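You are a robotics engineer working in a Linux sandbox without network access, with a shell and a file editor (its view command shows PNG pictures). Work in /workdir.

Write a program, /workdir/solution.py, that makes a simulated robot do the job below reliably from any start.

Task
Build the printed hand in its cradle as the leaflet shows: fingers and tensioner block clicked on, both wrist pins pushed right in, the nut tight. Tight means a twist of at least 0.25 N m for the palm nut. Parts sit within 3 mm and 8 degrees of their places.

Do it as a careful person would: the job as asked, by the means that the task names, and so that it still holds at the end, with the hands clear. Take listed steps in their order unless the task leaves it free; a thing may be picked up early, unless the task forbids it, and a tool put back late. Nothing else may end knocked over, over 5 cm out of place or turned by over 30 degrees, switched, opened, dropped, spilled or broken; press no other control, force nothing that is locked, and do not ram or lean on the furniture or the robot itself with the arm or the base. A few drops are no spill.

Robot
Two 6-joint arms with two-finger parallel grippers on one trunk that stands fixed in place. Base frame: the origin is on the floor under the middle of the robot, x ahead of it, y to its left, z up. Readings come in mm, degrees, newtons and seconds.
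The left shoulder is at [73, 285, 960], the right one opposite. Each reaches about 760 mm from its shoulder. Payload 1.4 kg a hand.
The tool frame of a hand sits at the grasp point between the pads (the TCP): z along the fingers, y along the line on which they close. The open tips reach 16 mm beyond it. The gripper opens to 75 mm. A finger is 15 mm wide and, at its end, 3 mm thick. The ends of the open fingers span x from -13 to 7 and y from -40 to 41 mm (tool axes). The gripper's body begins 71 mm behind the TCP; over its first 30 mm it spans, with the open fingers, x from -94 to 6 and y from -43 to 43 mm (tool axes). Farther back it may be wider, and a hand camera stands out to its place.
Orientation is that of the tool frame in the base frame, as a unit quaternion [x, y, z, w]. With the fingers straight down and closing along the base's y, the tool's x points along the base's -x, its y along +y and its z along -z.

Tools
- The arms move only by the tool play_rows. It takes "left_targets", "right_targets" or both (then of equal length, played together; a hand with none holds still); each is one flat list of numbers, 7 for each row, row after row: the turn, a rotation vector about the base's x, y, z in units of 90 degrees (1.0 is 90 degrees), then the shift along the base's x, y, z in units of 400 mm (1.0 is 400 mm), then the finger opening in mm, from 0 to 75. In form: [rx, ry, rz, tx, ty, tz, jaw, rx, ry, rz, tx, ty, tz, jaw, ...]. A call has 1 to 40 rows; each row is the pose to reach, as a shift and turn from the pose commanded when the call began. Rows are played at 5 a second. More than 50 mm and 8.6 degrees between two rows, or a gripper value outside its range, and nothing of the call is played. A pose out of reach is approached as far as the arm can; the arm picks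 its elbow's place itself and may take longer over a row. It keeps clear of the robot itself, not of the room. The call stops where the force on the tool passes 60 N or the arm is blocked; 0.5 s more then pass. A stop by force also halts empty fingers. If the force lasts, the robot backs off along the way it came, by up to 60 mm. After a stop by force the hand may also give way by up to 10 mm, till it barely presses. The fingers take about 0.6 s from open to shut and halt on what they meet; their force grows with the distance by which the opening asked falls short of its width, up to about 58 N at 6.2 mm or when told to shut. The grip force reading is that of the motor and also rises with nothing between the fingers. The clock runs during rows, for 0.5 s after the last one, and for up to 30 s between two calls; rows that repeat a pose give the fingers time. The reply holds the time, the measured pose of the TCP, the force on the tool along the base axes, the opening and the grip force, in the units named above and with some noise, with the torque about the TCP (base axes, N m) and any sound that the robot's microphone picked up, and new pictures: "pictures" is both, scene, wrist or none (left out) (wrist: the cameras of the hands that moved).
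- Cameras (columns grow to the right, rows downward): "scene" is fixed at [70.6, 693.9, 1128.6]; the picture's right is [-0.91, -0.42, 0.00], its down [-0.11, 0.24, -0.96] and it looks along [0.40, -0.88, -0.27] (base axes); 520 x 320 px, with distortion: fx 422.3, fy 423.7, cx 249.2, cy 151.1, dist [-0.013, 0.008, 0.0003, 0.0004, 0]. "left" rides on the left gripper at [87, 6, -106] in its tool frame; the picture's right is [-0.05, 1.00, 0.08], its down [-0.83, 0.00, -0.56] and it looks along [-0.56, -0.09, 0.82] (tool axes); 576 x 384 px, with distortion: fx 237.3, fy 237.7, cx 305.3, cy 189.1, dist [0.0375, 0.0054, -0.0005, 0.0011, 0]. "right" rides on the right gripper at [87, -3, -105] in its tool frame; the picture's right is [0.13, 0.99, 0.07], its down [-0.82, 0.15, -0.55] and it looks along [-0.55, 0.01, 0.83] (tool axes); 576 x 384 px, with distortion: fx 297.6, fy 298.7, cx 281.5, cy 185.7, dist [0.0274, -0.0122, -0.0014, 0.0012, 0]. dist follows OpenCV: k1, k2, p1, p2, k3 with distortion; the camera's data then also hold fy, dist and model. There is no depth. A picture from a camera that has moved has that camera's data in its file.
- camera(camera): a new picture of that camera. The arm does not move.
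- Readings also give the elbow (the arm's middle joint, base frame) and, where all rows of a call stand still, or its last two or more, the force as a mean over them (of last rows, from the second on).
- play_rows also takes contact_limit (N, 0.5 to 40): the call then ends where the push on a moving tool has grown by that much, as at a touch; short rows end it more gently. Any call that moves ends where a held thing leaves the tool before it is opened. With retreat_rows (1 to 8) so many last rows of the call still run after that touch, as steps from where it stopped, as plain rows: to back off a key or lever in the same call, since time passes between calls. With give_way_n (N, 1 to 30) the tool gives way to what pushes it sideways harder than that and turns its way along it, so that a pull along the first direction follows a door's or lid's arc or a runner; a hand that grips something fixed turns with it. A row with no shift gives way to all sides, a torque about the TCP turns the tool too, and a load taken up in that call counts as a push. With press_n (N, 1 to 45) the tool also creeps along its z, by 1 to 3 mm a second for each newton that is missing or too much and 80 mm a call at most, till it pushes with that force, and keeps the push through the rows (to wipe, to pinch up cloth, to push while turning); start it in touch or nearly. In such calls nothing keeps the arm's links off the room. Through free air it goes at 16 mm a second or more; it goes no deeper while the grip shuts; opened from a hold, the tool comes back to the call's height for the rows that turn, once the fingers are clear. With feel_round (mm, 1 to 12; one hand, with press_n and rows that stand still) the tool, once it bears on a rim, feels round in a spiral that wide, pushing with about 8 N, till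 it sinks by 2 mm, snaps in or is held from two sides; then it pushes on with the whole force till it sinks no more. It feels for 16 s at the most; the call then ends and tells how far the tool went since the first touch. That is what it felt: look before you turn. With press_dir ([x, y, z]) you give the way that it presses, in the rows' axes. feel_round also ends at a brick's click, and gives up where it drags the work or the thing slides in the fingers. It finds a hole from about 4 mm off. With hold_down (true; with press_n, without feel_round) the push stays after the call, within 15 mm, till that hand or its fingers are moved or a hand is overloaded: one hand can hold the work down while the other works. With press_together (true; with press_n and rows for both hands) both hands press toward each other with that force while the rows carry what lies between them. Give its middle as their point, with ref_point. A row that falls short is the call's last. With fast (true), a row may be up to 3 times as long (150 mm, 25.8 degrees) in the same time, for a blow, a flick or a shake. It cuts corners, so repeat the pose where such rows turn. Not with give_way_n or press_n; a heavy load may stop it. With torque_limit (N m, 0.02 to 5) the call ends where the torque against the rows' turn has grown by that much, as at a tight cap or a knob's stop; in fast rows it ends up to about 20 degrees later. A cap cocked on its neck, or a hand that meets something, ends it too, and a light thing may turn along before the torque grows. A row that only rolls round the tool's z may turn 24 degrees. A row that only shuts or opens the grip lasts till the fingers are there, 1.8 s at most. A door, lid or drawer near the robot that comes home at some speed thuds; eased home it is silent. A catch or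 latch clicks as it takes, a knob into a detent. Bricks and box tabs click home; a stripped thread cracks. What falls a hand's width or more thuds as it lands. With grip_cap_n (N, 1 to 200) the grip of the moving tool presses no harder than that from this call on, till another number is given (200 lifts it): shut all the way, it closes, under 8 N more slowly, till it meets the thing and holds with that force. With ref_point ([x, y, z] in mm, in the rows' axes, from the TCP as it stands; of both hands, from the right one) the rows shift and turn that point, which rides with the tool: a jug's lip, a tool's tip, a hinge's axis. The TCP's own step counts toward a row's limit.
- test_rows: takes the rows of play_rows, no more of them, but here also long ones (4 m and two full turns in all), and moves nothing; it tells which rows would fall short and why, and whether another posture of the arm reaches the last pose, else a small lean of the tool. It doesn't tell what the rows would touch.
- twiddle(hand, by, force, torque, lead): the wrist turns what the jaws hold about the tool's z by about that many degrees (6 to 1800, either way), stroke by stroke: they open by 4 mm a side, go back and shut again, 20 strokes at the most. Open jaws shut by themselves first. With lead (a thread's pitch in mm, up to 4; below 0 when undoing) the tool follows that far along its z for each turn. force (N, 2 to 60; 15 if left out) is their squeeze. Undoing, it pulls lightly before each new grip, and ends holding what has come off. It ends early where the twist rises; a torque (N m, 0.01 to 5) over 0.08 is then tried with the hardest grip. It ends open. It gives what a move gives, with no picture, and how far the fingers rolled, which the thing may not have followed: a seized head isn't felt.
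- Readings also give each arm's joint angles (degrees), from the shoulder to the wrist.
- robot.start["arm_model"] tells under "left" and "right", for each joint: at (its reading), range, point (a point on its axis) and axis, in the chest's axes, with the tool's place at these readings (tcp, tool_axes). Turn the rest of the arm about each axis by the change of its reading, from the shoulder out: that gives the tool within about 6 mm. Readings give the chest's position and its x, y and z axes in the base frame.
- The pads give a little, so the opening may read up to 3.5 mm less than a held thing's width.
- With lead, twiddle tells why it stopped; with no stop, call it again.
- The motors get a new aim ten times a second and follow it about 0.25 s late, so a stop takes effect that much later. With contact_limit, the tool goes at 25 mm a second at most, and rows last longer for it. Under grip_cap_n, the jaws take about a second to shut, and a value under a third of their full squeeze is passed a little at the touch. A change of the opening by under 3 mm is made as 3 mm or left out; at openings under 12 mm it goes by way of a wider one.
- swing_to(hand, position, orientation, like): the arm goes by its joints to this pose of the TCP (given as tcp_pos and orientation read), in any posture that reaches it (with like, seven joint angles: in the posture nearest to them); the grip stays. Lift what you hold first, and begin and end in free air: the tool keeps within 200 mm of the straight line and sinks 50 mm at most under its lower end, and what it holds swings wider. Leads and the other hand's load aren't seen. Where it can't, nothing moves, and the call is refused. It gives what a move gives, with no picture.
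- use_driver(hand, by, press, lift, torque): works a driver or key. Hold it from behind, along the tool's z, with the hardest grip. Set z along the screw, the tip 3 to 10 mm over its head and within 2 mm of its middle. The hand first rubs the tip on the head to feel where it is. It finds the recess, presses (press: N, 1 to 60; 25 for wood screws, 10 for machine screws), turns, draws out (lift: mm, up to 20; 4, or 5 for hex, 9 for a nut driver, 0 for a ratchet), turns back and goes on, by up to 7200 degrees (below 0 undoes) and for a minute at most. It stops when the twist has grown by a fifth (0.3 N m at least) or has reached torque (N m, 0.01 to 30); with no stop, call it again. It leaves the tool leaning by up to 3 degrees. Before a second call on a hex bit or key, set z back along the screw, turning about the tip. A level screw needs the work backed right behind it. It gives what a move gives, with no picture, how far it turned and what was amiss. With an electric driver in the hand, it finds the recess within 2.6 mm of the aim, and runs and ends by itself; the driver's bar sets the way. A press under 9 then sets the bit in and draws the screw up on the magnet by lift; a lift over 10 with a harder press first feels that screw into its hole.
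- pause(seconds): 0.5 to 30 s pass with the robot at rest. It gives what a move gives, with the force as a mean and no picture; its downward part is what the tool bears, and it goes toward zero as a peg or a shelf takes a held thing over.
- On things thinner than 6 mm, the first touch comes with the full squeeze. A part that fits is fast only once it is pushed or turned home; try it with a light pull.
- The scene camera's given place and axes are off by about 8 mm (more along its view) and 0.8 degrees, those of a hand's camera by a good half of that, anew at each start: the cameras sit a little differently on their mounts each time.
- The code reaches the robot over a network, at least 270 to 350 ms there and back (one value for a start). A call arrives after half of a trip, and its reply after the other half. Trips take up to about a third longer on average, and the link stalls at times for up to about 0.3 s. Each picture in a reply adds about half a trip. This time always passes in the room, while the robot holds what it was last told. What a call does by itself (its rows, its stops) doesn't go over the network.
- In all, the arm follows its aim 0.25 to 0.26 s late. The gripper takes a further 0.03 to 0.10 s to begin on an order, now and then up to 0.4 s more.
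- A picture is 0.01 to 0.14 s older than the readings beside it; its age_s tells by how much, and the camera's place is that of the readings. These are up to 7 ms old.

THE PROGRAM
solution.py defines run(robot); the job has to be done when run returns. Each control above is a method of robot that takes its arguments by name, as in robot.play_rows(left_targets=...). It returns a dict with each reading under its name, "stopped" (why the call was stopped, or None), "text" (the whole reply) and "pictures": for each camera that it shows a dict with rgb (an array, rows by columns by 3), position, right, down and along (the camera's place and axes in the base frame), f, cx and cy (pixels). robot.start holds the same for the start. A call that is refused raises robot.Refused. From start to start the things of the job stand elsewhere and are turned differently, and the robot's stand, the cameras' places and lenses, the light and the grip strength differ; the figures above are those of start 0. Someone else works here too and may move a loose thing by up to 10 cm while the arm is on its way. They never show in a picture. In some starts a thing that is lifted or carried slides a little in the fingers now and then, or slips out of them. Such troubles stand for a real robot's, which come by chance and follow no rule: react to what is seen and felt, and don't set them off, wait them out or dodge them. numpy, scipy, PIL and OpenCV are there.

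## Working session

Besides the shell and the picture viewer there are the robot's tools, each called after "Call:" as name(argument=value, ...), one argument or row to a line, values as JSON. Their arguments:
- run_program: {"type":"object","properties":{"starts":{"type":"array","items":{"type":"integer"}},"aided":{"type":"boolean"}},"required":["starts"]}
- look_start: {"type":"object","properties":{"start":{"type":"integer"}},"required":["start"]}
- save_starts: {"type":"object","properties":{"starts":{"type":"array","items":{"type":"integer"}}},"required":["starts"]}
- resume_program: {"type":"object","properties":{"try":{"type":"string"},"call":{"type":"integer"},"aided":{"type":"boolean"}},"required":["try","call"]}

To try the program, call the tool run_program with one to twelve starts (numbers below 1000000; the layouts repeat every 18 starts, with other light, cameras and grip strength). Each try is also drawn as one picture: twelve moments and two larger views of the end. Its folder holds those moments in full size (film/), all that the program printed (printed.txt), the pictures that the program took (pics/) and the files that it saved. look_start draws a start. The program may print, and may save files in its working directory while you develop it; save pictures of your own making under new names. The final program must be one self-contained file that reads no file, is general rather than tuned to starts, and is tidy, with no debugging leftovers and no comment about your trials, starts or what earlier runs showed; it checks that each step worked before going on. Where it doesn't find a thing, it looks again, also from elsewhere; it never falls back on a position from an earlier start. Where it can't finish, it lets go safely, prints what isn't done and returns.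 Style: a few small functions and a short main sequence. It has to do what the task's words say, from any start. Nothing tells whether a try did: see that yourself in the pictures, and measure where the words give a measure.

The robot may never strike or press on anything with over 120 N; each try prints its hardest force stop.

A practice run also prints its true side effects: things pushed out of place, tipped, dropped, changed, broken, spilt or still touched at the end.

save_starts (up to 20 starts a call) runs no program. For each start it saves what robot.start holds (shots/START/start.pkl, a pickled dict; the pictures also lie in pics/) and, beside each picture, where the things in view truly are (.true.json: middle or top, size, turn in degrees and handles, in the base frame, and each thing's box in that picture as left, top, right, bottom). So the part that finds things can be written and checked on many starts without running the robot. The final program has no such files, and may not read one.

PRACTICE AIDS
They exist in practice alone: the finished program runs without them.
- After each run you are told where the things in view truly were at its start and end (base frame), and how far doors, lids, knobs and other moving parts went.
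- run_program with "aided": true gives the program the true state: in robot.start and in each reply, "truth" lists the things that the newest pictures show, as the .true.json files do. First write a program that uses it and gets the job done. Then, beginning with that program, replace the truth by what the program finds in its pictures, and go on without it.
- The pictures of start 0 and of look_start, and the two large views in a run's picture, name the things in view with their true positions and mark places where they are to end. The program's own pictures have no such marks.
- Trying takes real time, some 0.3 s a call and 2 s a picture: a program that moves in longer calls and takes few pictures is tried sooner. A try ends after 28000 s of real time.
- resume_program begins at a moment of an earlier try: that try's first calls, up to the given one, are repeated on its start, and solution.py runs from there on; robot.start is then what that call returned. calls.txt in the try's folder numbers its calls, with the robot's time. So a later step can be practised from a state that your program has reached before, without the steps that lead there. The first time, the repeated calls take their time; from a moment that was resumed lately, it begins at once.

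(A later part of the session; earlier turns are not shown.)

```bash
cd /workdir && cat src/40_arm.py src/50_world.py
```

```text
# ---------------------------------------------------------------- arms

SET_OFF, UPPER_ARM, FOREARM, WRIST, TOOL = 20.0, 264.0, 252.2, 74.0, np.array([44, 0, 166.3])
LIMITS = np.array([[-140, -85, 13, -86.5, -85, -116], [140, 115, 158, 86.5, 85, 116]])
STIFFNESS = np.array([80, 80, 80, 10, 10, 10]) * np.pi / 180  # N m a degree
FRICTION = np.array([0.28, 0.85, 0.45, 0.35, 0.35, 0.35])  # how far a moving joint trails its aim
TAKE_UP = np.array([0.3, 0.12, 0.15, 0.2, 0.3, 0.3])  # the turn over which its friction changes sides
OUT_OF_REACH = 'a pose was out of reach'


def forward(q):
    """The tool's pose, seen from the arm's foot, at joint angles q."""
    lean = np.cumsum(q[1:4])
    wrist = np.array([UPPER_ARM, FOREARM, WRIST]) @ np.exp(1j * np.radians(lean))
    return (at(yaw=q[0]) @ pose((0, lean[2], 0), (SET_OFF + wrist.imag, 0, wrist.real))
            @ pose((q[4], 0, 0)) @ at(yaw=q[5]) @ at(*TOOL))


def inverse(T):
    """Joint angles for one or many tool poses. Out of reach, the elbow is past its limit."""
    x, y, z = np.moveaxis(T[..., :3, 3] - T[..., :3, :3] @ TOOL, -1, 0)
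    bearing = np.arctan2(y, x)
    axes = (T[..., 0, :3] + 1j * T[..., 1, :3]) * np.exp(-1j * bearing)[..., None]
    lean = np.arctan2(axes[..., 2].real, T[..., 2, 2])
    reach = z + 1j * (np.hypot(x, y) - SET_OFF) - WRIST * np.exp(1j * lean)
    elbow = np.arccos(np.clip((abs(reach) ** 2 - UPPER_ARM ** 2 - FOREARM ** 2) / (2 * UPPER_ARM * FOREARM), -1, 0.975))
    shoulder = np.angle(reach / (UPPER_ARM + FOREARM * np.exp(1j * elbow)))
    return np.degrees(np.stack([bearing, shoulder, elbow, (lean - shoulder - elbow + np.pi) % (2 * np.pi) - np.pi,
                                -np.arcsin(axes[..., 2].imag), np.arctan2(axes[..., 0].imag, axes[..., 1].imag)], -1))


def lead(q, force, point, torque=0):
    """How far past q the joints have to aim for a force at a point and a torque about z, all in the tool's frame."""
    steps = np.array([twist(inv(forward(q) @ at(*point)) @ forward(q + step) @ at(*point)) for step in np.degrees(np.eye(6) / 1000)])
    return (steps[:, 3:] @ force + 1000 * np.radians(steps[:, 2]) * torque) / STIFFNESS


def strain(q):
    """A cost that grows as the joints near their limits, and is endless beyond them."""
    room = np.minimum(q - LIMITS[0], LIMITS[1] - q) / (1, 1, 2.5, 1, 1, 1)
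    return np.where(room.min(-1) < 2, np.inf, 12 * (ramp(room, 14, 2) ** 2).sum(-1))


def sag(q):
    """How far the joints give under the arm's own weight."""
    upper, fore, hand = np.moveaxis(np.sin(np.radians(np.cumsum(q[..., 1:4], axis=-1))), -1, 0)
    return np.multiply.outer(0.3 * upper + 0.17 * fore, np.eye(6)[1]) + np.multiply.outer(0.45 * hand, np.eye(6)[3])


def camera_pose(data):
    T = at(*data['position'])
    T[:3, :3] = Rotation.from_matrix(np.transpose([data['right'], data['down'], data['along']])).as_matrix()
    return T


class Trouble(Exception):
    """A step did not work."""


class Arm:
    """One arm. Its poses are true ones: the readings, corrected by what the camera has seen."""

    def __init__(self, robot, side, estimate):
        self.robot, self.side, self.estimate = robot, side, estimate
        self.foot = Frame(estimate, None, at(60, 300 if side == 'left' else -300, 960), (0.3, 0.5, 0.1, 12, 12, 4))
        self.offsets = estimate.unknowns(0.8, 0.8, 0.8, 3, 3, 3)
        self.q, self.drag, self.bias = np.zeros((3, 6))
        self.sounds, self.astray = '', False
        self.note(robot.start)
        self.aim, self.jaw, self.view = self.q, 75, None
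        bracket = inv(self.foot.base @ forward(self.q)) @ camera_pose(robot.start['pictures'][side])
        self.bracket = Frame(estimate, None, bracket, (0.4, 0.4, 0.4, 8, 8, 15))
        home = np.array([0, 20, 75, 85, 0, 0])
        estimate.learn(self.unknowns(), lambda: np.r_[(self.real(home) - self.foot.base @ forward(home))[:3, 3] / 3, 0, 0, 0])

    def note(self, reply):
        T = at(*reply[self.side + '_tcp_pos'])
        T[:3, :3] = Rotation.from_quat(reply[self.side + '_orientation']).as_matrix()
        q = inverse(inv(self.foot.base) @ T)
        self.q, self.drag, self.opening = q, self.drags([q])[0], reply[self.side + '_opening']
        self.force, self.torque = np.array([reply[self.side + '_ft_force'], reply[self.side + '_wrist_torque']])
        self.posture = list(map(float, reply[self.side + '_joint angles']))
        self.sounds += reply.get('heard', '')
        return reply

    def drags(self, path):
        """How far friction holds each joint back along a path from here."""
        drags = [self.drag]
        for turn in np.diff([self.q, *path], axis=0):
            drags.append(drags[-1] + (np.sign(turn) * FRICTION - drags[-1]) * (1 - np.exp(-abs(turn) / TAKE_UP)))
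        return np.array(drags[1:])

    def unknowns(self):
        return np.r_[self.foot.own, self.offsets]

    def real(self, q):
        return self.foot.pose() @ forward(q + self.estimate.x[self.offsets] + sag(q))

    def find_camera(self, data):
        """Learns from the fingers in a picture how the camera sits on its bracket."""
        picture, jaws = Picture(data), Shape(jaw_solids(self.side, self.opening))
        seen = inv(self.bracket.base)
        poses = shifted(seen, around(12, 1), around(12, 1), around(26, 2))
        index = jaws.edges(self.bracket.base[:3, 3], 400)
        seen = poses[picture.agreement(jaws, poses, index, 2).argmax()]
        for _ in range(2):
            seen, _ = picture.fit(jaws, seen, jaws.edges(inv(seen)[:3, 3]), (0.4, 0.4, 0.4, 5, 5, 5))
        self.estimate.learn(self.bracket.own, lambda: twist(self.bracket.pose() @ seen) / 0.2)
        self.estimate.solve()

    def photograph(self):
        self.view = View(self, self.robot.camera(camera=self.side)['pictures'][self.side], self.opening)
        return self.view

    def correction(self):
        return self.view.tool.local() if self.view else np.eye(4)

    def tool(self):
        return self.real(self.q) @ self.correction()

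    def joints(self, T):
        q = inverse(inv(self.foot.pose()) @ T @ inv(self.correction()))
        readings = q - sag(q) - self.estimate.x[self.offsets]
        readings[..., 2] = np.where(q[..., 2] < LIMITS[0, 2], q[..., 2], readings[..., 2])
        return readings

    def strain(self, T):
        return strain(self.joints(T))

    def play(self, aims, **options):
        """Sends the arm through the given joint angles. Returns why it did not get to the last, if so."""
        start, poses = forward(self.aim), []
        for a, b in itertools.pairwise([self.aim, *aims]):
            step = twist(inv(forward(a)) @ forward(b))
            poses += map(forward, np.linspace(a, b, int(max(norm(step[:3]) / 8.3, norm(step[3:]) / 45)) + 2)[1:])
        rows = [[*twist(T @ inv(start))[:3] / 90, *(T - start)[:3, 3] / 400, self.jaw] for T in poses]
        reply = self.note(self.robot.play_rows(**{self.side + '_targets': np.ravel(rows).tolist()}, **options))
        mishap = reply['stopped'] or any(key.startswith(self.side + ' hand') for key in reply) and OUT_OF_REACH
        self.aim = aims[-1]
        if mishap:
            self.steady()
        return mishap

    def steady(self):
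        """Makes the pose that the arm has got to the commanded one, which a call that ends early leaves open."""
        T, self.aim, self.astray = self.foot.base @ forward(self.q), self.q, True
        with contextlib.suppress(self.robot.Refused):
            self.note(self.robot.swing_to(hand=self.side, position=T[:3, 3].tolist(), like=self.posture,
                                          orientation=Rotation.from_matrix(T[:3, :3]).as_quat().tolist()))
            self.astray = False

    def follow(self, waypoints, pace=32):
        """Moves through free air by way of the given joint angles. Tells whether all were within reach."""
        path = []
        for a, b in itertools.pairwise([self.q, *np.clip(waypoints, *LIMITS)]):
            steps = [twist(inv(A) @ B) for A, B in itertools.pairwise(map(forward, np.linspace(a, b, 6)))]
            count = 5 * max(max(norm(step[:3]) / 7, norm(step[3:]) / pace) for step in steps)
            path += list(np.linspace(a, b, int(count) + 2)[1:])
        for batch in np.array_split(path + self.drags(path) + self.bias, len(path) // 20 + 1):
            mishap = self.play(batch)
            if mishap is OUT_OF_REACH:
                return False
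            if mishap:
                raise Trouble(mishap)
        surprise = self.aim - self.q - self.drag - self.bias
        self.bias = np.clip(self.bias + np.where(abs(surprise) > 1, 1, 0.6) * surprise, -2, 2)
        return True

    def glide(self, T):
        start = self.tool()
        step = twist(inv(start) @ T)
        shares = np.linspace(0, 1, int(norm(step[3:]) / 12) + 2)[1:]
        return self.follow([self.joints(start @ untwist(step * share)) for share in shares])

    def rise(self, height):
        self.glide(at(z=height) @ self.tool())
        if self.astray:
            self.steady()

    def settle(self, T, within):
        """Moves to a pose till the tool is within the given distance, or distances along x, y and z."""
        for _ in range(8):
            if norm((self.tool() - T)[:3, 3] / within) < 1 and near(self.tool(), T, 9, 1) or not self.glide(T):
                break
        if not near(self.tool(), T, 7, 3):
            raise Trouble('the hand was held up')

    def press(self, T, force=(0, 0, 0), point=(0, 0, 0), torque=0, rows=4):
        """Moves to a pose where the tool may touch something, and pushes at a point of the tool's frame."""
        q = self.joints(T)
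        aim = q + self.drags([q])[0] + self.bias + lead(q, force @ T[:3, :3], point, torque)
        rows = max(rows, min(int(abs(aim - self.aim).max() / 1.5), 16))
        return self.play(np.linspace(self.aim, aim, rows + 1)[1:])

    def snap_in(self, T, points):
        """Presses down at the given points in turn, harder and harder, till something is heard to snap."""
        for force, point in itertools.product((12, 22, 32, 42, 52, 60, 67), points):
            if 'snap' in self.sounds or self.press(T, -force * Z, moved(inv(T), point)) or norm(self.force) > 55:
                break
        self.press(T)

    def rub(self, poses, push, squeeze):
        """Moves through the given poses while pushing along the fingers."""
        path = self.joints(np.array(poses))
        self.play(path + self.drags(path) + self.bias + [lead(q, (0, 0, push), (0, 0, 0)) for q in path], grip_cap_n=squeeze)

    def aloft(self, T):
        """A pose over T from which the arm can swing round, clear of the table's things and of the trunk."""
        spot = (T - self.foot.base)[:2, 3]
        spot = self.foot.base[:2, 3] + unit(spot) * np.clip(norm(spot), 280, 430)
        return at(*spot - T[:2, 3], max(0, 900 - T[2, 3])) @ T

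    def travel(self, T):
        start = self.tool()
        waypoints = [T] if near(start, T, 70, 25) else [self.aloft(start), self.aloft(T), T]
        self.follow(self.joints(np.array(waypoints)))

    def park(self):
        rest = self.real(np.array([70 if self.side == 'left' else -70, 16, 80, 82, 0, 0]))
        if not near(self.tool(), rest, 30, 10):
            self.travel(rest)

    def grip(self, jaw, force=200):
        self.jaw = min(jaw, 75)
        self.play([self.aim] * 3, grip_cap_n=force)


# ---------------------------------------------------------------- what has been seen

HUES = {'purple': (265, 35), 'red': (357, 16), 'orange': (21, 14), 'yellow': (47, 16), 'green': (125, 55),
        'blue': (222, 25), 'pink': (335, 20), 'brass': (43, 18)}
ON_TABLE, IN_PLACE = (0.5, 0.5, 30, 50, 50, 0.3), (0.4, 0.4, 1.5, 1.5, 1, 0.4)
GRIPPED, SLIPPED = (2, 3, 2, 1, 0.7, 1), (3, 15, 3, 6, 1, 6)
FIRM, LOOSE = (4, 4, 5, 5, 5, 5), (6, 6, 10, 20, 20, 20)


class Estimate:
    """Robust least squares over everything seen so far."""

    def __init__(self):
        self.x, self.spread, self.facts = np.zeros(0), np.zeros(0), []

    def unknowns(self, *spread):
        self.x, self.spread = np.r_[self.x, np.zeros(len(spread))], np.r_[self.spread, spread]
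        return np.arange(len(self.x))[-len(spread):]

    def learn(self, index, misfit):
        """Notes that misfit(), six numbers that depend on the given unknowns, should vanish."""
        now, slopes = misfit(), np.zeros((6, len(index)))
        for column, i in enumerate(index):
            self.x[i] += 0.01
            slopes[:, column] = (misfit() - now) / 0.01
            self.x[i] -= 0.01
        self.facts.append((slopes.ravel(), np.tile(index, 6), [len(index)] * 6, now - slopes @ self.x[index]))

    def solve(self):
        slopes, columns, counts, base = map(np.concatenate, zip(*self.facts))
        slopes = sparse.csr_matrix((slopes, columns, np.r_[0, np.cumsum(counts)]), (len(base), len(self.x)))
        for tolerance in (1000, 100, 20, 20):
            misfit = ((base + slopes @ self.x).reshape(-1, 6) ** 2).sum(1)
            weighted = slopes.T @ sparse.diags(np.repeat(1 / (1 + misfit / tolerance), 6))
            self.x = spsolve((weighted @ slopes + sparse.diags(self.spread ** -2)).tocsc(), -weighted @ base)


class Frame:
    """A pose that hangs on another one, with six unknown corrections about a pivot."""

    def __init__(self, estimate, parent, base, spread, pivot=None):
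        self.estimate, self.parent, self.base, self.own = estimate, parent, base, estimate.unknowns(*spread)
        self.pivot = base if pivot is None else at(*pivot)
        self.beyond = inv(self.pivot) @ base

    def unknowns(self):
        return np.r_[self.parent.unknowns(), self.own] if self.parent else self.own

    def local(self):
        return self.pivot @ untwist(self.estimate.x[self.own]) @ self.beyond

    def pose(self):
        return self.parent.pose() @ self.local() if self.parent else self.local()


class Posture:
    """Where an arm's tool truly is at given joint readings."""

    def __init__(self, arm, q):
        self.unknowns, self.pose = arm.unknowns, functools.partial(arm.real, q)


class Hand:
    """An arm's tool as it stood for its latest picture: what a held thing hangs on."""

    def __init__(self, arm):
        self.arm = arm

    def unknowns(self):
        return self.arm.view.tool.unknowns()

    def pose(self):
        return self.arm.view.tool.pose()


class View(Picture):
    """A picture of a hand camera, with the gripper blanked out and its grey used to balance the colours."""

    def __init__(self, arm, data, opening):
        super().__init__(data)
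        self.arm = arm
        q = inverse(inv(arm.foot.base) @ camera_pose(data) @ inv(arm.bracket.base))
        self.tool = Frame(arm.estimate, Posture(arm, q), np.eye(4), (0.15, 0.15, 0.15, 0.6, 0.6, 0.6))
        gripper = np.zeros(self.free.shape, np.uint8)
        for corners, _ in jaw_solids(arm.side, opening) + [(box(-94, 2, -48, 48, -110, -70), 'own')]:
            cv2.fillConvexPoly(gripper, cv2.convexHull(np.int32(self.pixels(moved(inv(arm.bracket.pose()), corners)))), 1)
        self.free &= cv2.dilate(gripper, np.ones((7, 7))) == 0
        grey = np.median(unit(self.rgb[gripper > 0] + 2), axis=0)
        self.hsv = cv2.cvtColor(cv2.GaussianBlur(np.float32(self.rgb / grey), (0, 0), 0.8), cv2.COLOR_RGB2HSV)
        self.hsv[..., 2] /= np.median(self.hsv[self.free, 2])

    def camera(self):
        return self.tool.pose() @ self.arm.bracket.pose()

    def likeness(self, colour, pixels):
        """How much the given pixels look like a colour, from 0 to 1."""
        column, row = np.moveaxis(np.clip(np.rint(pixels), 0, self.size - 1).astype(int), -1, 0)
        hue, saturation, value = np.moveaxis(self.hsv[row, column], -1, 0)
        if colour == 'black':
            return ramp(value, 1.0, 0.4) * ramp(saturation * value, 0.3, 0.1)
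        if colour == 'white':
            return ramp(value, 0.5, 1.2) * ramp(saturation, 0.35, 0.08)
        if colour == 'grey':
            return ramp(saturation, 0.35, 0.15)
        middle, width = HUES[colour]
        return np.exp(-(((hue - middle + 180) % 360 - 180) / width) ** 2) * ramp(saturation, 0.1, 0.8 if 0 < middle < 60 else 0.6)


class Thing:
    def __init__(self, name, colour, solids, spacing=1.2):
        self.name, self.colour, self.shape, self.frame = name, colour, Shape(solids, spacing), None
        self.rests = [at(z=-self.shape.corners[:, 2].min())]
        self.least_score = {'white': 0.38, 'black': 0.27, 'brass': 0.27}.get(colour, 0.19)

    def unknowns(self):
        return self.frame.unknowns()

    def pose(self):
        return self.frame.pose()


class Sighting:
    """A thing fitted into one view. Its pose is the camera's view of it, in the kit's units."""

    def __init__(self, view, thing, guess, index, spread=LOOSE):
        self.view, self.thing, shape = view, thing, thing.shape
        self.pose, self.firmness = view.fit(shape, guess, index, spread)
        self.edges = view.agreement(shape, [self.pose], index, 0.3)[0]
        pixels = view.pixels(moved(self.pose, shape.skin))
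        shown = view.shows(pixels) & ~shape.hides(inv(self.pose)[:3, 3], shape.skin)
        matches = [view.likeness(colour, pixels[shown & (shape.skin_paints == paint)])
                   for paint, colour in (('own', thing.colour), ('black', 'black'))]
        self.colours = min([match.mean() for match in matches if len(match) > 4], default=0)
        self.score = self.edges * np.sqrt(self.colours)


class World:
    def __init__(self, things):
        self.estimate, self.things = Estimate(), things
        self.table = Frame(self.estimate, None, at(400, 0, 742), (0.01, 0.01, 0.01, 0.01, 0.01, 12))
        self.size = self.estimate.unknowns(6)

    @property
    def scale(self):
        return 0.95 + self.estimate.x[self.size[0]] / 100

    @property
    def level(self):
        return self.table.pose()[2, 3]

    def rescaled(self, T, power=1):
        T = np.array(T)
        T[..., :3, 3] *= self.scale ** power
        return T

    def seen_from(self, view, T):
        return self.rescaled(inv(view.camera()) @ T, -1)

    def middle(self, thing):
        return moved(thing.pose(), thing.shape.middle * self.scale)

    def hidden(self, view, points, skip=None, margin=-0.3):
        """Which points lie behind a thing whose place is known."""
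        hidden, eye = np.zeros(len(points), bool), view.camera()[:3, 3]
        rays = unit(points - eye)
        for thing in self.things:
            if thing.frame and thing is not skip:
                close = ~hidden & (norm(np.cross(rays, self.middle(thing) - eye), axis=1) < thing.shape.radius + 5)
                if close.any():
                    inward = inv(thing.pose())
                    hidden[close] = thing.shape.hides(moved(inward, eye) / self.scale,
                                                     moved(inward, points[close]) / self.scale, margin)
        return hidden

    def open_edges(self, view, thing, seen):
        """The edge points of a thing that a view shows, and their share of those that face it."""
        index = thing.shape.edges(inv(seen)[:3, 3])
        points = moved(seen, thing.shape.points[index])
        shown = view.shows(view.pixels(points)) & (points[:, 2] > 20)
        shown[shown] = ~self.hidden(view, moved(view.camera(), points[shown] * self.scale), thing)
        return index[shown], shown.sum() / max(len(index), 1)

    def accept(self, sighting):
        view, frame = sighting.view, sighting.thing.frame
        ray = sighting.pose[:3, :3].T @ moved(sighting.pose, sighting.thing.shape.middle)
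        doubt = inv(sighting.firmness + np.eye(6) * 1e-4) + np.diag([12 / sighting.thing.shape.radius] * 3 + [0.25] * 3) ** 2
        doubt[3:, 3:] += np.outer(ray, ray) * (0.6 / sighting.thing.shape.radius) ** 2
        weight = np.linalg.cholesky(inv(doubt)).T
        index = np.unique(np.r_[view.tool.unknowns(), view.arm.bracket.own, frame.unknowns(), self.size])
        self.estimate.learn(index, lambda: weight @ twist(inv(sighting.pose) @ self.seen_from(view, frame.pose())))

    def put(self, thing, T, parent, spread, pivot=None):
        """Hangs a thing on a parent at about pose T. The spread is meant along the parent's axes."""
        local = inv(parent.pose()) @ T
        thing.frame = Frame(self.estimate, parent, local, spread, local[:3, 3] if pivot is None else pivot)

    def track(self, view, thing, doubt=3, least=0.35, spread=LOOSE):
        """The thing as a view shows it within doubt of where it is expected; None if too little of it is in sight."""
        seen = self.seen_from(view, thing.pose())
        middle = moved(seen, thing.shape.middle)
        if middle[2] < 0.45 * norm(middle) - thing.shape.radius or norm(middle) > 400 + 3 * thing.shape.radius:
            return None
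        index, share = self.open_edges(view, thing, seen)
        if share >= least:
            steps = around(doubt, max(norm(middle) / 220, doubt / 20))
            poses = shifted(seen, steps, steps)
            seen = poses[view.agreement(thing.shape, poses, index[::len(index) // 200 + 1], 1.2).argmax()]
            index, share = self.open_edges(view, thing, seen)
        return Sighting(view, thing, seen, index, spread) if share >= least else None

    def spots(self, views, thing, centre, reach):
        """Places on the table where the views show a patch of a thing's colour, the clearest first."""
        x, y = np.meshgrid(around(reach[0], 3), around(reach[1], 3))
        points = moved(centre, np.dstack([x, y, 0 * x]))
        points[..., 2] = self.level + 0.6 * np.ptp(thing.shape.corners[:, 2])
        window = np.ones((int(thing.shape.radius / 3) * 2 + 3,) * 2)
        total, weights = np.zeros(x.shape), np.full(x.shape, 0.1)
        for view in views:
            seen = moved(inv(view.camera()), points)
            pixels, distance = view.pixels(seen), norm(seen, axis=2)
            shown = view.shows(pixels) & (seen[..., 2] > 20) & (distance < 500 + 2 * thing.shape.radius)
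            like = np.ones(x.shape, np.float32)
            like[shown] = view.likeness(thing.colour, pixels[shown])
            weight = shown * (300 / distance) ** 2
            total += weight * cv2.morphologyEx(like, cv2.MORPH_TOPHAT, window)
            weights += weight
        like = np.subtract(*[cv2.GaussianBlur(total / weights, (0, 0), thing.shape.radius / k) for k in (10, 3)])
        peaks = (like == cv2.dilate(like, window)) & (like > 0.03)
        return points[peaks][np.argsort(-like[peaks])]

    def witnesses(self, views, thing, spot):
        """The views that show a spot and what lies around it, the nearest first."""
        ring = spot + prism(np.vstack([circle(0, 0, k * thing.shape.radius, 6) for k in (0.3, 0.7)]), 0, 0)
        shares = [(view.shows(view.pixels(moved(inv(view.camera()), ring))) & ~self.hidden(view, ring, thing, 1)).mean()
                  for view in views]
        ranked = [(norm(view.camera()[:3, 3] - spot) / share ** 2, view) for view, share in zip(views, shares) if share > 0.7]
        return [view for distance, view in sorted(ranked, key=lambda pair: pair[0]) if distance < 550 + 3 * thing.shape.radius]

    def examine(self, view, thing, spot, rests):
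        """The best sighting of a thing that lies near a spot."""
        shape, sightings = thing.shape, []
        steps = around(4 + shape.radius / 4, max(norm(spot - view.camera()[:3, 3]) / 160, shape.radius / 20))
        for rest in rests:
            lying, scores, guesses = self.rescaled(at(*-moved(rest, shape.middle)[:2]) @ rest), [], []
            for yaw in range(0, 360, 10):
                poses = self.seen_from(view, shifted(at(*spot[:2], self.level, yaw) @ lying, steps, steps))
                agreement = view.agreement(shape, poses, shape.edges(inv(poses[len(poses) // 2])[:3, 3], 200), 1.2)
                scores.append(agreement.max())
                guesses.append(poses[agreement.argmax()])
            peaks = scores * (scores >= np.maximum(np.roll(scores, 1), np.roll(scores, -1)))
            sightings += [Sighting(view, thing, guesses[i], shape.edges(inv(guesses[i])[:3, 3], 600))
                          for i in np.argsort(-peaks)[:3]]
        best = max(sightings, key=lambda sighting: sighting.score)
        return min((sighting for sighting in sightings if sighting is best or sighting.score > 0.7 * best.score),
                   key=lambda sighting: view.unexplained(shape, sighting.pose, moved(best.pose, shape.middle)))

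    def find(self, thing, views, centre, reach, rests):
        """Looks for a thing within reach (x, y) of a pose on the table. Tells whether it was found."""
        best, tried = (thing.least_score, None, []), 0
        for spot in self.spots(views, thing, centre, reach)[:80]:
            witnesses = self.witnesses(views, thing, spot)[:4] if tried < 8 else []
            tried += bool(witnesses)
            for view in witnesses[:2]:
                self.put(thing, self.grounded(self.examine(view, thing, spot, rests), rests), self.table, ON_TABLE)
                sightings = list(filter(None, (self.track(view, thing, 4, 0.6, FIRM) for view in witnesses)))
                score = sum(sighting.score for sighting in sightings) / (len(sightings) + 0.2)
                best = max(best, (score, thing.frame, sightings), key=lambda trial: trial[0])
        thing.score, thing.frame, sightings = best
        for sighting in sightings:
            self.accept(sighting)
        self.estimate.solve()
        return bool(sightings)

    def grounded(self, sighting, rests):
        """The pose on the table that looks most like a sighting."""
        camera, middle = sighting.view.camera(), sighting.thing.shape.middle * self.scale
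        T = camera @ self.rescaled(sighting.pose)
        rest = self.rescaled(max(rests, key=lambda rest: rest[2, :3] @ T[2, :3]))
        ray, middle = moved(T, middle) - camera[:3, 3], moved(rest, middle)
        spot = camera[:3, 3] + ray * (self.level + middle[2] - camera[2, 3]) / ray[2]
        return at(*spot, yaw_of(T @ inv(rest))) @ at(*-middle) @ rest

    def calibrate(self, views, things):
        """Learns the arms' errors, the table's height and the kit's size from parts that several views show."""
        sightings, known = [], len(self.estimate.facts)
        for thing in things:
            found = [self.examine(view, thing, spot, thing.rests[:1]) for view in views
                     for spot in self.spots([view], thing, at(450, -100), (330, 800))[:2] if self.witnesses([view], thing, spot)]
            best = max(found, key=lambda sighting: sighting.score, default=None)
            if best and best.score > 0.25:
                self.put(thing, self.grounded(best, thing.rests[:1]), self.table, ON_TABLE)
                sightings += [sighting for sighting in found if sighting.score > 0.6 * best.score
                              and near(self.grounded(sighting, thing.rests[:1]), thing.pose(), 80, 20)]
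        for _ in range(3):
            del self.estimate.facts[known:]
            for sighting in sightings:
                self.accept(sighting)
            self.estimate.solve()

    def find_fixture(self, thing, views, centre, reach, exact=True):
        """Finds a large thing by its outline, within reach (x, y, turn) of a pose on the table."""
        for step, blur in ((8, 4), (2, 1.2)):
            poses = np.vstack([shifted(centre @ at(yaw=yaw), around(reach[0], step), around(reach[1], step))
                               for yaw in around(reach[2], step / 2)])
            scores = 0
            for view in views:
                seen = self.seen_from(view, poses @ self.rescaled(thing.rests[0]))
                index = thing.shape.edges(inv(seen[len(seen) // 2])[:3, 3], 150)
                scores += view.agreement(thing.shape, seen, index, blur)
            centre, reach = poses[scores.argmax()], (12, 12, 6)
        self.put(thing, centre @ self.rescaled(thing.rests[0]), self.table, (0.1, 0.1, 10, 30, 30, 1))
        sightings = [sighting for view in views if (sighting := self.track(view, thing, 3, 0.25)) and sighting.edges > 0.2]
        for sighting in sightings if exact else []:
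            self.accept(sighting)
        self.estimate.solve()
        return len(sightings) > 1
```

```bash
cd /workdir && cat src/60_plan.py src/30_picture.py
```

```text
# ---------------------------------------------------------------- the parts, in the leaflet's order

PAD, FINGERTIP = np.array([[-2, 0, 8], [5.7, 0, 14.2]])
ON_PALM = [(46, y, 20.7) for y in range(-40, 41, 10)]  # where a fingertip can hold the hand down
ON_LINKS = [moved(knuckle, (x, 0, 18.1)) for knuckle, *_ in FINGERS.values() for x in (-16, 13, 24)]


class Part(Thing):
    """A loose part. It goes to its place on a base from an offset, the entry, where it may first touch.

    Each grip is a point, a closing direction and a width; those as wide as the first serve to mount the part.
    """

    def __init__(self, name, colour, solids, base, place, entry, grips, falls=(), turns=(0,), lean=12, clicks=False):
        super().__init__(name, colour, solids)
        self.base, self.places, self.entry = base, [place @ at(yaw=turn) for turn in turns], entry
        self.grips, self.lean, self.clicks, self.touched, self.mounted = grips, lean, clicks, False, False
        for fall in map(pose, falls):
            self.rests.append(at(z=-moved(fall, self.shape.corners)[:, 2].min()) @ fall)

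    def likely_rests(self):
        return self.rests if self.touched else self.rests[:1]


def finger_part(name, colour, solids, base, place, middle, end):
    grips = [((middle, 0, 9.5), Y, 16.4), ((middle, 0, 9), Z, 18), ((end / 2 - 3.6, 0, 9), X, end + 7.3)]
    return Part(f'{colour} {name}', colour, solids, base, place, 13 * Z, grips, (90 * X, -90 * X, 180 * X), clicks=True)


def wrist_pin(name, cuff, side):
    solids = [(prism(circle(0, 0, 9.6, 6), -10.7, 0, 0), 'own'), (prism(circle(0, 0, 3.1), 0, 16, 0), 'steel')]
    return Part(name, 'black', solids, cuff, at(54.5, 39.9 * side, 14.3, -90 * side), 16 * side * Y,
                [((-12.5, 0, 0), Y, 19.2), ((3, 0, 0), X, 27.5)], [-90 * Y], lean=-24, clicks=True)


def kit(cradle):
    palm = Part('palm', 'blue', palm_solids(), cradle, at(), 8.5 * Z,
                [((3.5, 0, 14), unit(Y + skew * X), 14.8) for skew in (0, 0.5, -0.5)] + [((-22, 0, 12), Y, 64.6)])
    links = [finger_part('link', colour, link_solids(length), palm, knuckle, length / 2 - 2, length + 7.3)
             for colour, (knuckle, length, _, _) in FINGERS.items()]
    tips = [finger_part('tip', link.colour, tip_solids(length), link, at(joint), 17, length)
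            for link, (_, joint, length, _) in zip(links, FINGERS.values())]
    bar = Part('tendon bar', 'pink', [slab(6.9, 24.4, 14.2), dot(0, 0, 3.6, 14.2)], palm, at(27.7, 0, 4.1), 23 * Z,
               [((0, 0, 10), Y, 48.8), ((0, 0, 8), X, 13.8), ((0, 0, 7), Z, 14.6)], (90 * Y, -90 * Y), (0, 180))
    cover = Part('cover', 'white', cover_solids(), palm, at(0, 0, 20.7), 16.6 * Z, [((14.9, 0, 7.5), X, 53)])
    nut = Part('nut', 'brass', [(prism(circle(0, 0, 12.4, 24), 0, 11.4), 'own'), dot(0, 0, 3.2, 11.4)], palm,
               at(2.2, 0, 37.3), 1 * Z, [((0, 0, 8.5), Y, 24.8)], turns=range(0, 360, 20), lean=0)
    cuff = Part('cuff', 'blue', cuff_solids(), palm, at(-78.8), 24 * Z,
                [((0, 0, 51), Y, 14.6), ((0, 0, 51), X, 25.4), ((54, 37, 15), Y, 6), ((54, -37, 15), Y, 6)])
    pins = [wrist_pin('first wrist pin', cuff, -1), wrist_pin('second wrist pin', cuff, 1)]
    block = Part('tensioner block', 'white', [slab(20.2, 13.9, 15)], cuff, at(z=43.1), 9.5 * Z,
                 [((0, 0, 9.5), Y, 27.8), ((0, 0, 9), X, 40.4), ((0, 0, 7.5), Z, 15)], (90 * X, -90 * X), (0, 180), clicks=True)
    return [palm, *links, *tips, bar, cover, nut, cuff, *pins, block]


# ---------------------------------------------------------------- planning

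TRUNK = Shape([(box(-100, 166, -440, 440, 789, 864), 'own')]
              + [(prism(circle(60, y, 70), 900, 1040), 'own') for y in (300, -300)], 100)
Grasp = collections.namedtuple('Grasp', 'cost arm hold width opening slack mounts')


@functools.cache
def gripper_points(side, opening):
    bulk = [box(-94, 0, -45, 45, -90, -69), prism(circle(-44, 0, 36, 8), -200, -90), box(0, 99, -20, 20, -131, -112)]
    shape = Shape(jaw_solids(side, opening) + [(corners, 'bulk') for corners in bulk], 4)
    return np.vstack([shape.points, shape.corners])


def clearance(world, arm, T, opening, part, part_pose):
    """The room that the open gripper has at pose T, with the part lying at part_pose."""
    points = gripper_points(arm.side, round(min(opening, 75)))
    as_read = moved(arm.foot.base @ forward(arm.joints(T)), points)
    allowance, points = 0.05 * norm((points - PAD) * (1, 0.3, 1), axis=1), moved(T, points)
    room = points[:, 2] - world.level + 6 - allowance
    for thing in world.things:
        if thing.frame:
            inside = moved(inv(part_pose if thing is part else thing.pose()), points) / world.scale
            close = norm(inside - thing.shape.middle, axis=1) < thing.shape.radius + 15
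            if close.any():
                room[close] = np.minimum(room[close], thing.shape.depths(inside[close]).min(1))
    return min((room - allowance).min(), TRUNK.depths(np.vstack([points, as_read])).min() / 3)


def grasps(world, arms, part, T, slacks=((0, 0, 0),)):
    """All ways to hold a part that lies at pose T. With slack, the closing jaws turn the part into line."""
    down = -T[2, :3]
    for (number, (point, axis, width)), sign in itertools.product(enumerate(part.grips), (1, -1)):
        if abs(axis @ down) > 0.5:
            continue
        allowed = [slack for slack in slacks if np.radians(abs(slack[0])) * width < np.ptp(part.shape.corners @ down) / 2]
        square = at(*np.multiply(point, world.scale))
        square[:3, 0], square[:3, 1] = unit(np.cross(sign * axis, down)), sign * axis
        square[:3, 2] = np.cross(square[:3, 0], square[:3, 1])
        for lean in range(-54, 61, 6):
            hold = square @ pose((0, -lean, 0)) @ at(*-PAD * (part.lean != 0, 1, 1))
            deepest = ((moved(hold, [(5.7, 0, 14.2), (-6.4, 0, 14.2)]) - square[:3, 3]) @ down).max()
            hold = at(*(6 * world.scale - deepest) * down) @ hold
            mounts = width == part.grips[0][2] and down[2] < -0.9 and abs(lean - part.lean) <= (18 if part.lean else 0)
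            for arm, slack, place in itertools.product(arms, allowed, part.places[:len(part.places) // 2 or 1]):
                cost = 4 * (number > 0) + ((lean - part.lean) / 10) ** 2 + norm(slack)
                across = (width * world.scale + 14 * abs(np.sin(np.radians(slack[2])))) / np.cos(np.radians(slack[2]))
                yield Grasp(cost, arm, inv(part.places[0]) @ place @ hold, width * world.scale, across, slack,
                            mounts and not any(slack))


def tool_pose(grasp, T):
    rise = np.sin(np.radians(abs(grasp.slack[0]))) * grasp.opening / 2
    return at(z=rise) @ T @ grasp.hold @ pose(grasp.slack, PAD) @ at(*-PAD)


def feasible(world, part, T, options, gap, most=10, least_room=0):
    """The cheapest grasps that reach the part at pose T and have room with the jaws a gap wider than the part."""
    opened = [grasp._replace(opening=grasp.opening + gap) for grasp in options]
    rated = [grasp._replace(cost=grasp.cost + grasp.arm.strain(tool_pose(grasp, T))) for grasp in opened]
    chosen = []
    for grasp in sorted(rated, key=cost_of):
        if grasp.cost < np.inf and sum(other.arm is grasp.arm for other in chosen) < most:
            room = clearance(world, grasp.arm, tool_pose(grasp, T), grasp.opening, part, T)
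            if room > least_room:
                chosen.append(grasp._replace(cost=grasp.cost + max(3 - room, 0) ** 2))
    return sorted(chosen, key=cost_of)


def cost_of(option):
    return option[0]


def mountings(world, arms, part):
    """The grasps with which a part can be put in its place."""
    found = []
    for place in part.places[:2]:
        T = part.base.pose() @ world.rescaled(place)
        found += feasible(world, part, T, [grasp for grasp in grasps(world, arms, part, T) if grasp.mounts], 4)
    return sorted(found, key=cost_of)


def pickups(world, arms, part, most=10):
    slacks = [(0, 0, 0)] + [(roll, 0, yaw) for roll in (-24, -12, 0, 12, 24) for yaw in (-40, -20, 0, 20, 40) if roll or yaw]
    for allowed, gap, least_room in ((slacks[:1], 12, 0), (slacks, 9, 0), (slacks, 7, -2.5)):
        found = feasible(world, part, part.pose(), grasps(world, arms, part, part.pose(), allowed), gap, most, least_room)
        if found:
            break
    return found


def straddling(a, b, lean):
    """The tool's pose with a fingertip on each of two points."""
    T = at(*(a + b) / 2)
    T[:3, 0], T[:3, 1] = unit(np.cross(Z, b - a)), unit(b - a)
    T[:3, 2] = np.cross(T[:3, 0], T[:3, 1])
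    return T @ pose((0, -lean, 0)) @ at(-5.7 if lean > 0 else 6.4, 0, -14.2)


def plan_bridge(world, arms, palm, spot, anchors):
    """The arm, the pose and the anchor with which one fingertip best presses on a spot while the other holds the palm down."""
    def cost(option):
        arm, T, anchor = option
        q, behind = arm.joints(T), (spot[:3, 3] - anchor) @ spot[:3, 0]
        if behind < 30 or norm(anchor - spot[:3, 3]) > 77 or strain(q) == np.inf:
            return np.inf
        ahead = lead(q, -35 * behind / (behind - 15) * T[2, :3], FINGERTIP)
        return strain(q) + min(strain(q + ahead), 30) + norm(ahead) / 3 + 400 / behind + 16 * (1 + T[2, 2])
    return min(((arm, straddling(*(spot[:3, 3], anchor)[::way], lean), anchor)
                for anchor in moved(palm.pose(), np.multiply(anchors, world.scale))
                for arm, way, lean in itertools.product(arms, (1, -1), range(-21, 46, 6))), key=cost)


def plan_stroke(arm, centre):
    """The longest run of poses that turn the tool clockwise about a point, each as upright as the arm's reach allows."""
    tilts = [pose(lean * unit(np.cross((centre - arm.foot.base)[:3, 3], Z)), centre[:3, 3]) for lean in np.arange(0, 4, 0.25)]
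    poses = np.array([[tilt @ at(yaw=yaw) @ pose(180 * X) @ at(z=-10) for tilt in tilts] for yaw in range(0, 360, 7)])
    poses = poses[np.arange(len(poses)), (arm.strain(poses) < np.inf).argmax(1)]
    poses = poses[np.argsort(arm.joints(poses)[:, 5])]
    return max(np.split(poses, np.flatnonzero(arm.strain(poses) == np.inf)), key=len)[1:]


def free_poses(world, part, cradle, rest):
    """Poses on the table, lying on the given face, that leave a part room; and that room."""
    lying = world.rescaled(at(*-moved(rest, part.shape.middle)[:2]) @ rest)
    poses = np.vstack([shifted(at(450, 0, world.level, yaw) @ lying, around(260, 20), around(900, 20))
                       for yaw in range(0, 360, 15)])
    cells = np.dstack([*np.meshgrid(np.arange(0, 900, 2), np.arange(-1100, 1100, 2)), np.zeros((1100, 450))])
    x, y, _ = np.moveaxis(moved(inv(cradle.pose()), cells), 2, 0)
    free = np.uint8((x > 0.12 * abs(y) - 160) & (x < 220) & (abs(y) < 520) & (cells[..., 0] > 190))
    for thing in world.things:
        if thing.frame and thing is not part:
            corners = moved(thing.pose(), thing.shape.corners * world.scale) - cells[0, 0]
            cv2.fillConvexPoly(free, cv2.convexHull(np.int32(corners[:, :2] / 2)), 0)
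    rim = part.shape.corners[ConvexHull(moved(rest, part.shape.corners)[:, :2]).vertices]
    probes = np.vstack([rim, part.shape.skin[:int(part.shape.radius)]])
    corners = poses[:, :2] @ np.insert(probes * world.scale, 3, 1, axis=1).T - cells[0, 0, :2, None]
    column, row = np.int32(corners / 2).transpose(1, 0, 2)
    room = 2 * cv2.distanceTransform(free, cv2.DIST_L2, 5)[row, column].min(1)
    return poses[room > 8], room[room > 8]


def plan_rest(world, arm, part, cradle):
    """A pose on the table where an arm can lay down the part that it holds."""
    poses, room = free_poses(world, part, cradle, max(part.rests, key=lambda rest: rest[2, :3] @ part.pose()[2, :3]))
    return poses[(arm.strain(poses @ inv(part.frame.local())) - np.minimum(room, 60) + 99 * (poses[:, 0, 3] < 300)).argmin()]


def plan_relay(world, arms, part, cradle, onward):
    """A grasp and a pose on the table that bring a part to where one of the onward grasps can take it."""
    first = pickups(world, arms, part, 10 if part.pose()[2, 2] > 0.9 else 40)
    for rest in part.rests:
        usable = [grasp for grasp in first if (rest @ grasp.hold)[2, 2] < -0.45 and abs((rest @ grasp.hold)[2, 1]) < 0.3]
        if not usable:
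            continue
        poses, room = free_poses(world, part, cradle, rest)
        leaving = np.array([grasp.cost + 10 * (1 + (rest @ grasp.hold)[2, 2]) + grasp.arm.strain(poses @ grasp.hold)
                            for grasp in usable])
        taking = np.array([grasp.cost + grasp.arm.strain(poses @ inv(rest) @ part.rests[0] @ grasp.hold) for grasp in onward])
        costs = (leaving.min(0) + taking.min(0) + 10 * ramp(room, 40, 8)
                 + norm(poses[:, :2, 3] - part.pose()[:2, 3], axis=1) / 200 + 4 * ramp(poses[:, 0, 3], 340, 240))
        for i in np.argsort(costs)[:min(300, np.isfinite(costs).sum())]:
            pair = usable[leaving[:, i].argmin()], onward[taking[:, i].argmin()]
            if all(clearance(world, grasp.arm, poses[i] @ grasp.hold, grasp.width + 12, part, poses[i]) > 0
                   for grasp in pair[:1 + (rest is part.rests[0])]):
                return pair[0], poses[i]
    return None


def plan(world, arms, part, cradle):
    """How to take a part next: a grasp, and where to set it down first if it can't go straight to its place."""
    options = mountings(world, arms, part)
    for margin in (8, np.inf) if options else ():
        onward = [grasp for grasp in options if grasp.cost < options[0].cost + margin]
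        alike = [grasp._replace(hold=inv(place) @ part.places[0] @ grasp.hold) for grasp in onward for place in part.places]
        direct = feasible(world, part, part.pose(), alike, 8) if part.pose()[2, 2] > 0.9 else []
        found = (direct[0], None) if direct else plan_relay(world, arms, part, cradle, onward)
        if found:
            return found
    raise Trouble('it cannot be reached')


# ---------------------------------------------------------------- pictures

class Picture:
    """A camera picture without its lens distortion, as brightness and two colour differences."""

    def __init__(self, data):
        self.K = np.array([[data['f'], 0, data['cx']], [0, data.get('fy', data['f']), data['cy']], [0, 0, 1]])
        self.size = np.array(data['rgb'].shape[1::-1])
        grid = cv2.initUndistortRectifyMap(self.K, np.array(data.get('dist', np.zeros(5)), float), None, self.K,
                                           tuple(self.size), cv2.CV_32FC2)[0]
        self.rgb = cv2.remap(np.float32(data['rgb']), grid, None, cv2.INTER_CUBIC,
                             borderMode=cv2.BORDER_REPLICATE).clip(0, 255)
        self.free = ((grid > 3) & (grid < self.size - 4)).all(2)
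        self.tones = cv2.GaussianBlur(self.rgb, (0, 0), 0.6) @ np.float32([[0.3, 0.59, 0.11], [0.7, -0.59, -0.11],
                                                                          [-0.24, -0.47, 0.71]]).T

    def pixels(self, points):
        return (points / np.maximum(points[..., 2:], 1)) @ self.K[:2].T

    def rays(self, pixels):
        return np.insert(np.asarray(pixels, float), 2, 1, axis=-1) @ inv(self.K).T

    def shows(self, pixels):
        column, row = np.moveaxis(np.clip(np.rint(pixels), 0, self.size - 1).astype(int), -1, 0)
        return self.free[row, column] & (pixels > 1).all(-1) & (pixels < self.size - 2).all(-1)

    def slopes(self, pixels, across, reach):
        """Edge strength at half-pixel steps across the given places."""
        steps = np.arange(-2 * reach - 2, 2 * reach + 3) / 2
        along = across[:, ::-1] * (1, -1)
        lines = pixels[:, None] + steps[:, None] * across[:, None]
        profile = sum(cv2.remap(self.tones, np.float32(lines + side * along[:, None]), None, cv2.INTER_CUBIC,
                                borderMode=cv2.BORDER_REPLICATE) for side in (-1.2, 0, 1.2)) / 3
        return steps[1:-1], norm(profile[:, 2:] - profile[:, :-2], axis=2) / np.sqrt(profile[:, 1:-1, 0] / 100 + 0.2)

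    def nearest_edges(self, pixels, across, reach):
        """Offset to the likeliest edge across each place, and how clear it is (0 to 1)."""
        steps, slope = self.slopes(pixels, across, reach)
        before, middle, after = slope[:, :-2], slope[:, 1:-1], slope[:, 2:]
        clear = np.where((middle >= before) & (middle > after), middle ** 2 / (middle ** 2 + 25), 0)
        best = np.arange(len(pixels)), (clear * middle ** 0.3 * np.exp(-(steps[1:-1] / reach) ** 2)).argmax(1)
        bend = np.minimum(before[best] - 2 * middle[best] + after[best], -1e-6)
        return steps[1:-1][best[1]] + np.clip(0.25 * (before[best] - after[best]) / bend, -0.5, 0.5), clear[best]

    def outline(self, shape, T, index):
        """Pixels of a shape's edge points at pose T, and the directions across them."""
        points = moved(T, shape.points[index])
        pixels = self.pixels(points)
        along = unit(self.pixels(points + 0.1 * shape.tangents[index] @ T[:3, :3].T) - pixels)
        return points, pixels, along[:, ::-1] * (1, -1)

    @functools.lru_cache(maxsize=40)
    def grain(self, blur):
        """The doubled direction of the edges at each pixel, longer where they are clear."""
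        dx, dy = (cv2.Sobel(self.tones, -1, *order) / 8 for order in ((1, 0), (0, 1)))
        power = (dx * dx + dy * dy).sum(2) + 16 * (self.tones[..., 0] / 100 + 0.2)
        grain = np.dstack([(dx * dx - dy * dy).sum(2), 2 * (dx * dy).sum(2)]) * (self.free / power)[..., None]
        return cv2.GaussianBlur(grain, (0, 0), blur)

    def agreement(self, shape, poses, index, blur):
        """How well the given edge points lie on edges of like direction, for many poses."""
        grain = self.grain(blur)
        ends = np.float32(np.insert([shape.points[index], shape.points[index] + shape.tangents[index]], 3, 1, axis=2))
        scores = []
        for batch in np.array_split(np.float32(self.K @ np.asarray(poses)[:, :3]), len(poses) // 2000 + 1):
            start, end = (p[..., :2] / np.maximum(p[..., 2:], 1) for p in (e @ batch.transpose(0, 2, 1) for e in ends))
            u, v = np.moveaxis(unit(end - start), 2, 0)
            found = cv2.remap(grain, np.ascontiguousarray(start), None, cv2.INTER_LINEAR)
            scores.append((found[..., 0] * (v * v - u * u) - found[..., 1] * 2 * u * v).mean(1))
        return np.concatenate(scores)

    def unexplained(self, shape, T, centre, count=72):
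        """How much of the picture around a point a shaded drawing of the shape at pose T leaves unexplained."""
        step = 2.3 * shape.radius / centre[2] * self.K[0, 0] / count
        pixels = self.pixels(centre) + step * (np.dstack(np.meshgrid(range(count), range(count))) - count / 2)
        paints, facing = shape.looks(inv(T)[:3, 3], moved(inv(T), 2 * centre[2] * self.rays(pixels.reshape(-1, 2))))
        drawing = np.float32(np.c_[paints.any(1), paints, facing, facing ** 2]).reshape(count, count, -1)
        shade = cv2.GaussianBlur(drawing[..., 0], (0, 0), count / 16)
        ground = np.dstack([1 + 0 * shade, pixels / 100, shade, *np.gradient(shade)]) * (1 - drawing[..., :1])
        shown = self.shows(pixels)
        layers = cv2.GaussianBlur(np.dstack([drawing, ground]), (0, 0), 1 / step)[shown]
        tones = cv2.remap(self.tones, np.float32(pixels), None, cv2.INTER_LINEAR)[shown]
        return norm(tones - layers @ np.linalg.lstsq(layers, tones, rcond=1e-4)[0])

    def fit(self, shape, guess, index, spread):
        """The pose that lays the given edge points on the picture's edges, and the weight of its six numbers."""
        T, prior = guess, np.diag(np.array(spread, float) ** -2)
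        for reach in (4, 3, 3, 2, 2, 2, 1.5, 1.5):
            points, pixels, across = self.outline(shape, T, index)
            offset, clear = self.nearest_edges(pixels, across, reach)
            pull = across * np.diag(self.K)[:2] / points[:, 2:]
            pull = np.c_[pull, -(pull * points[:, :2]).sum(1) / points[:, 2]] @ T[:3, :3]
            slopes = np.c_[np.radians(np.cross(shape.points[index], pull)), pull]
            noise = 0.35 * reach
            weight = 0.25 * clear * shape.share[index] * self.shows(pixels) / (noise + offset ** 2 / noise) ** 2
            firmness = slopes.T * weight @ slopes
            step = np.linalg.solve(firmness + prior, slopes.T * weight @ offset - prior @ twist(inv(guess) @ T))
            T = T @ untwist(1.3 * step)
        return T, firmness
```

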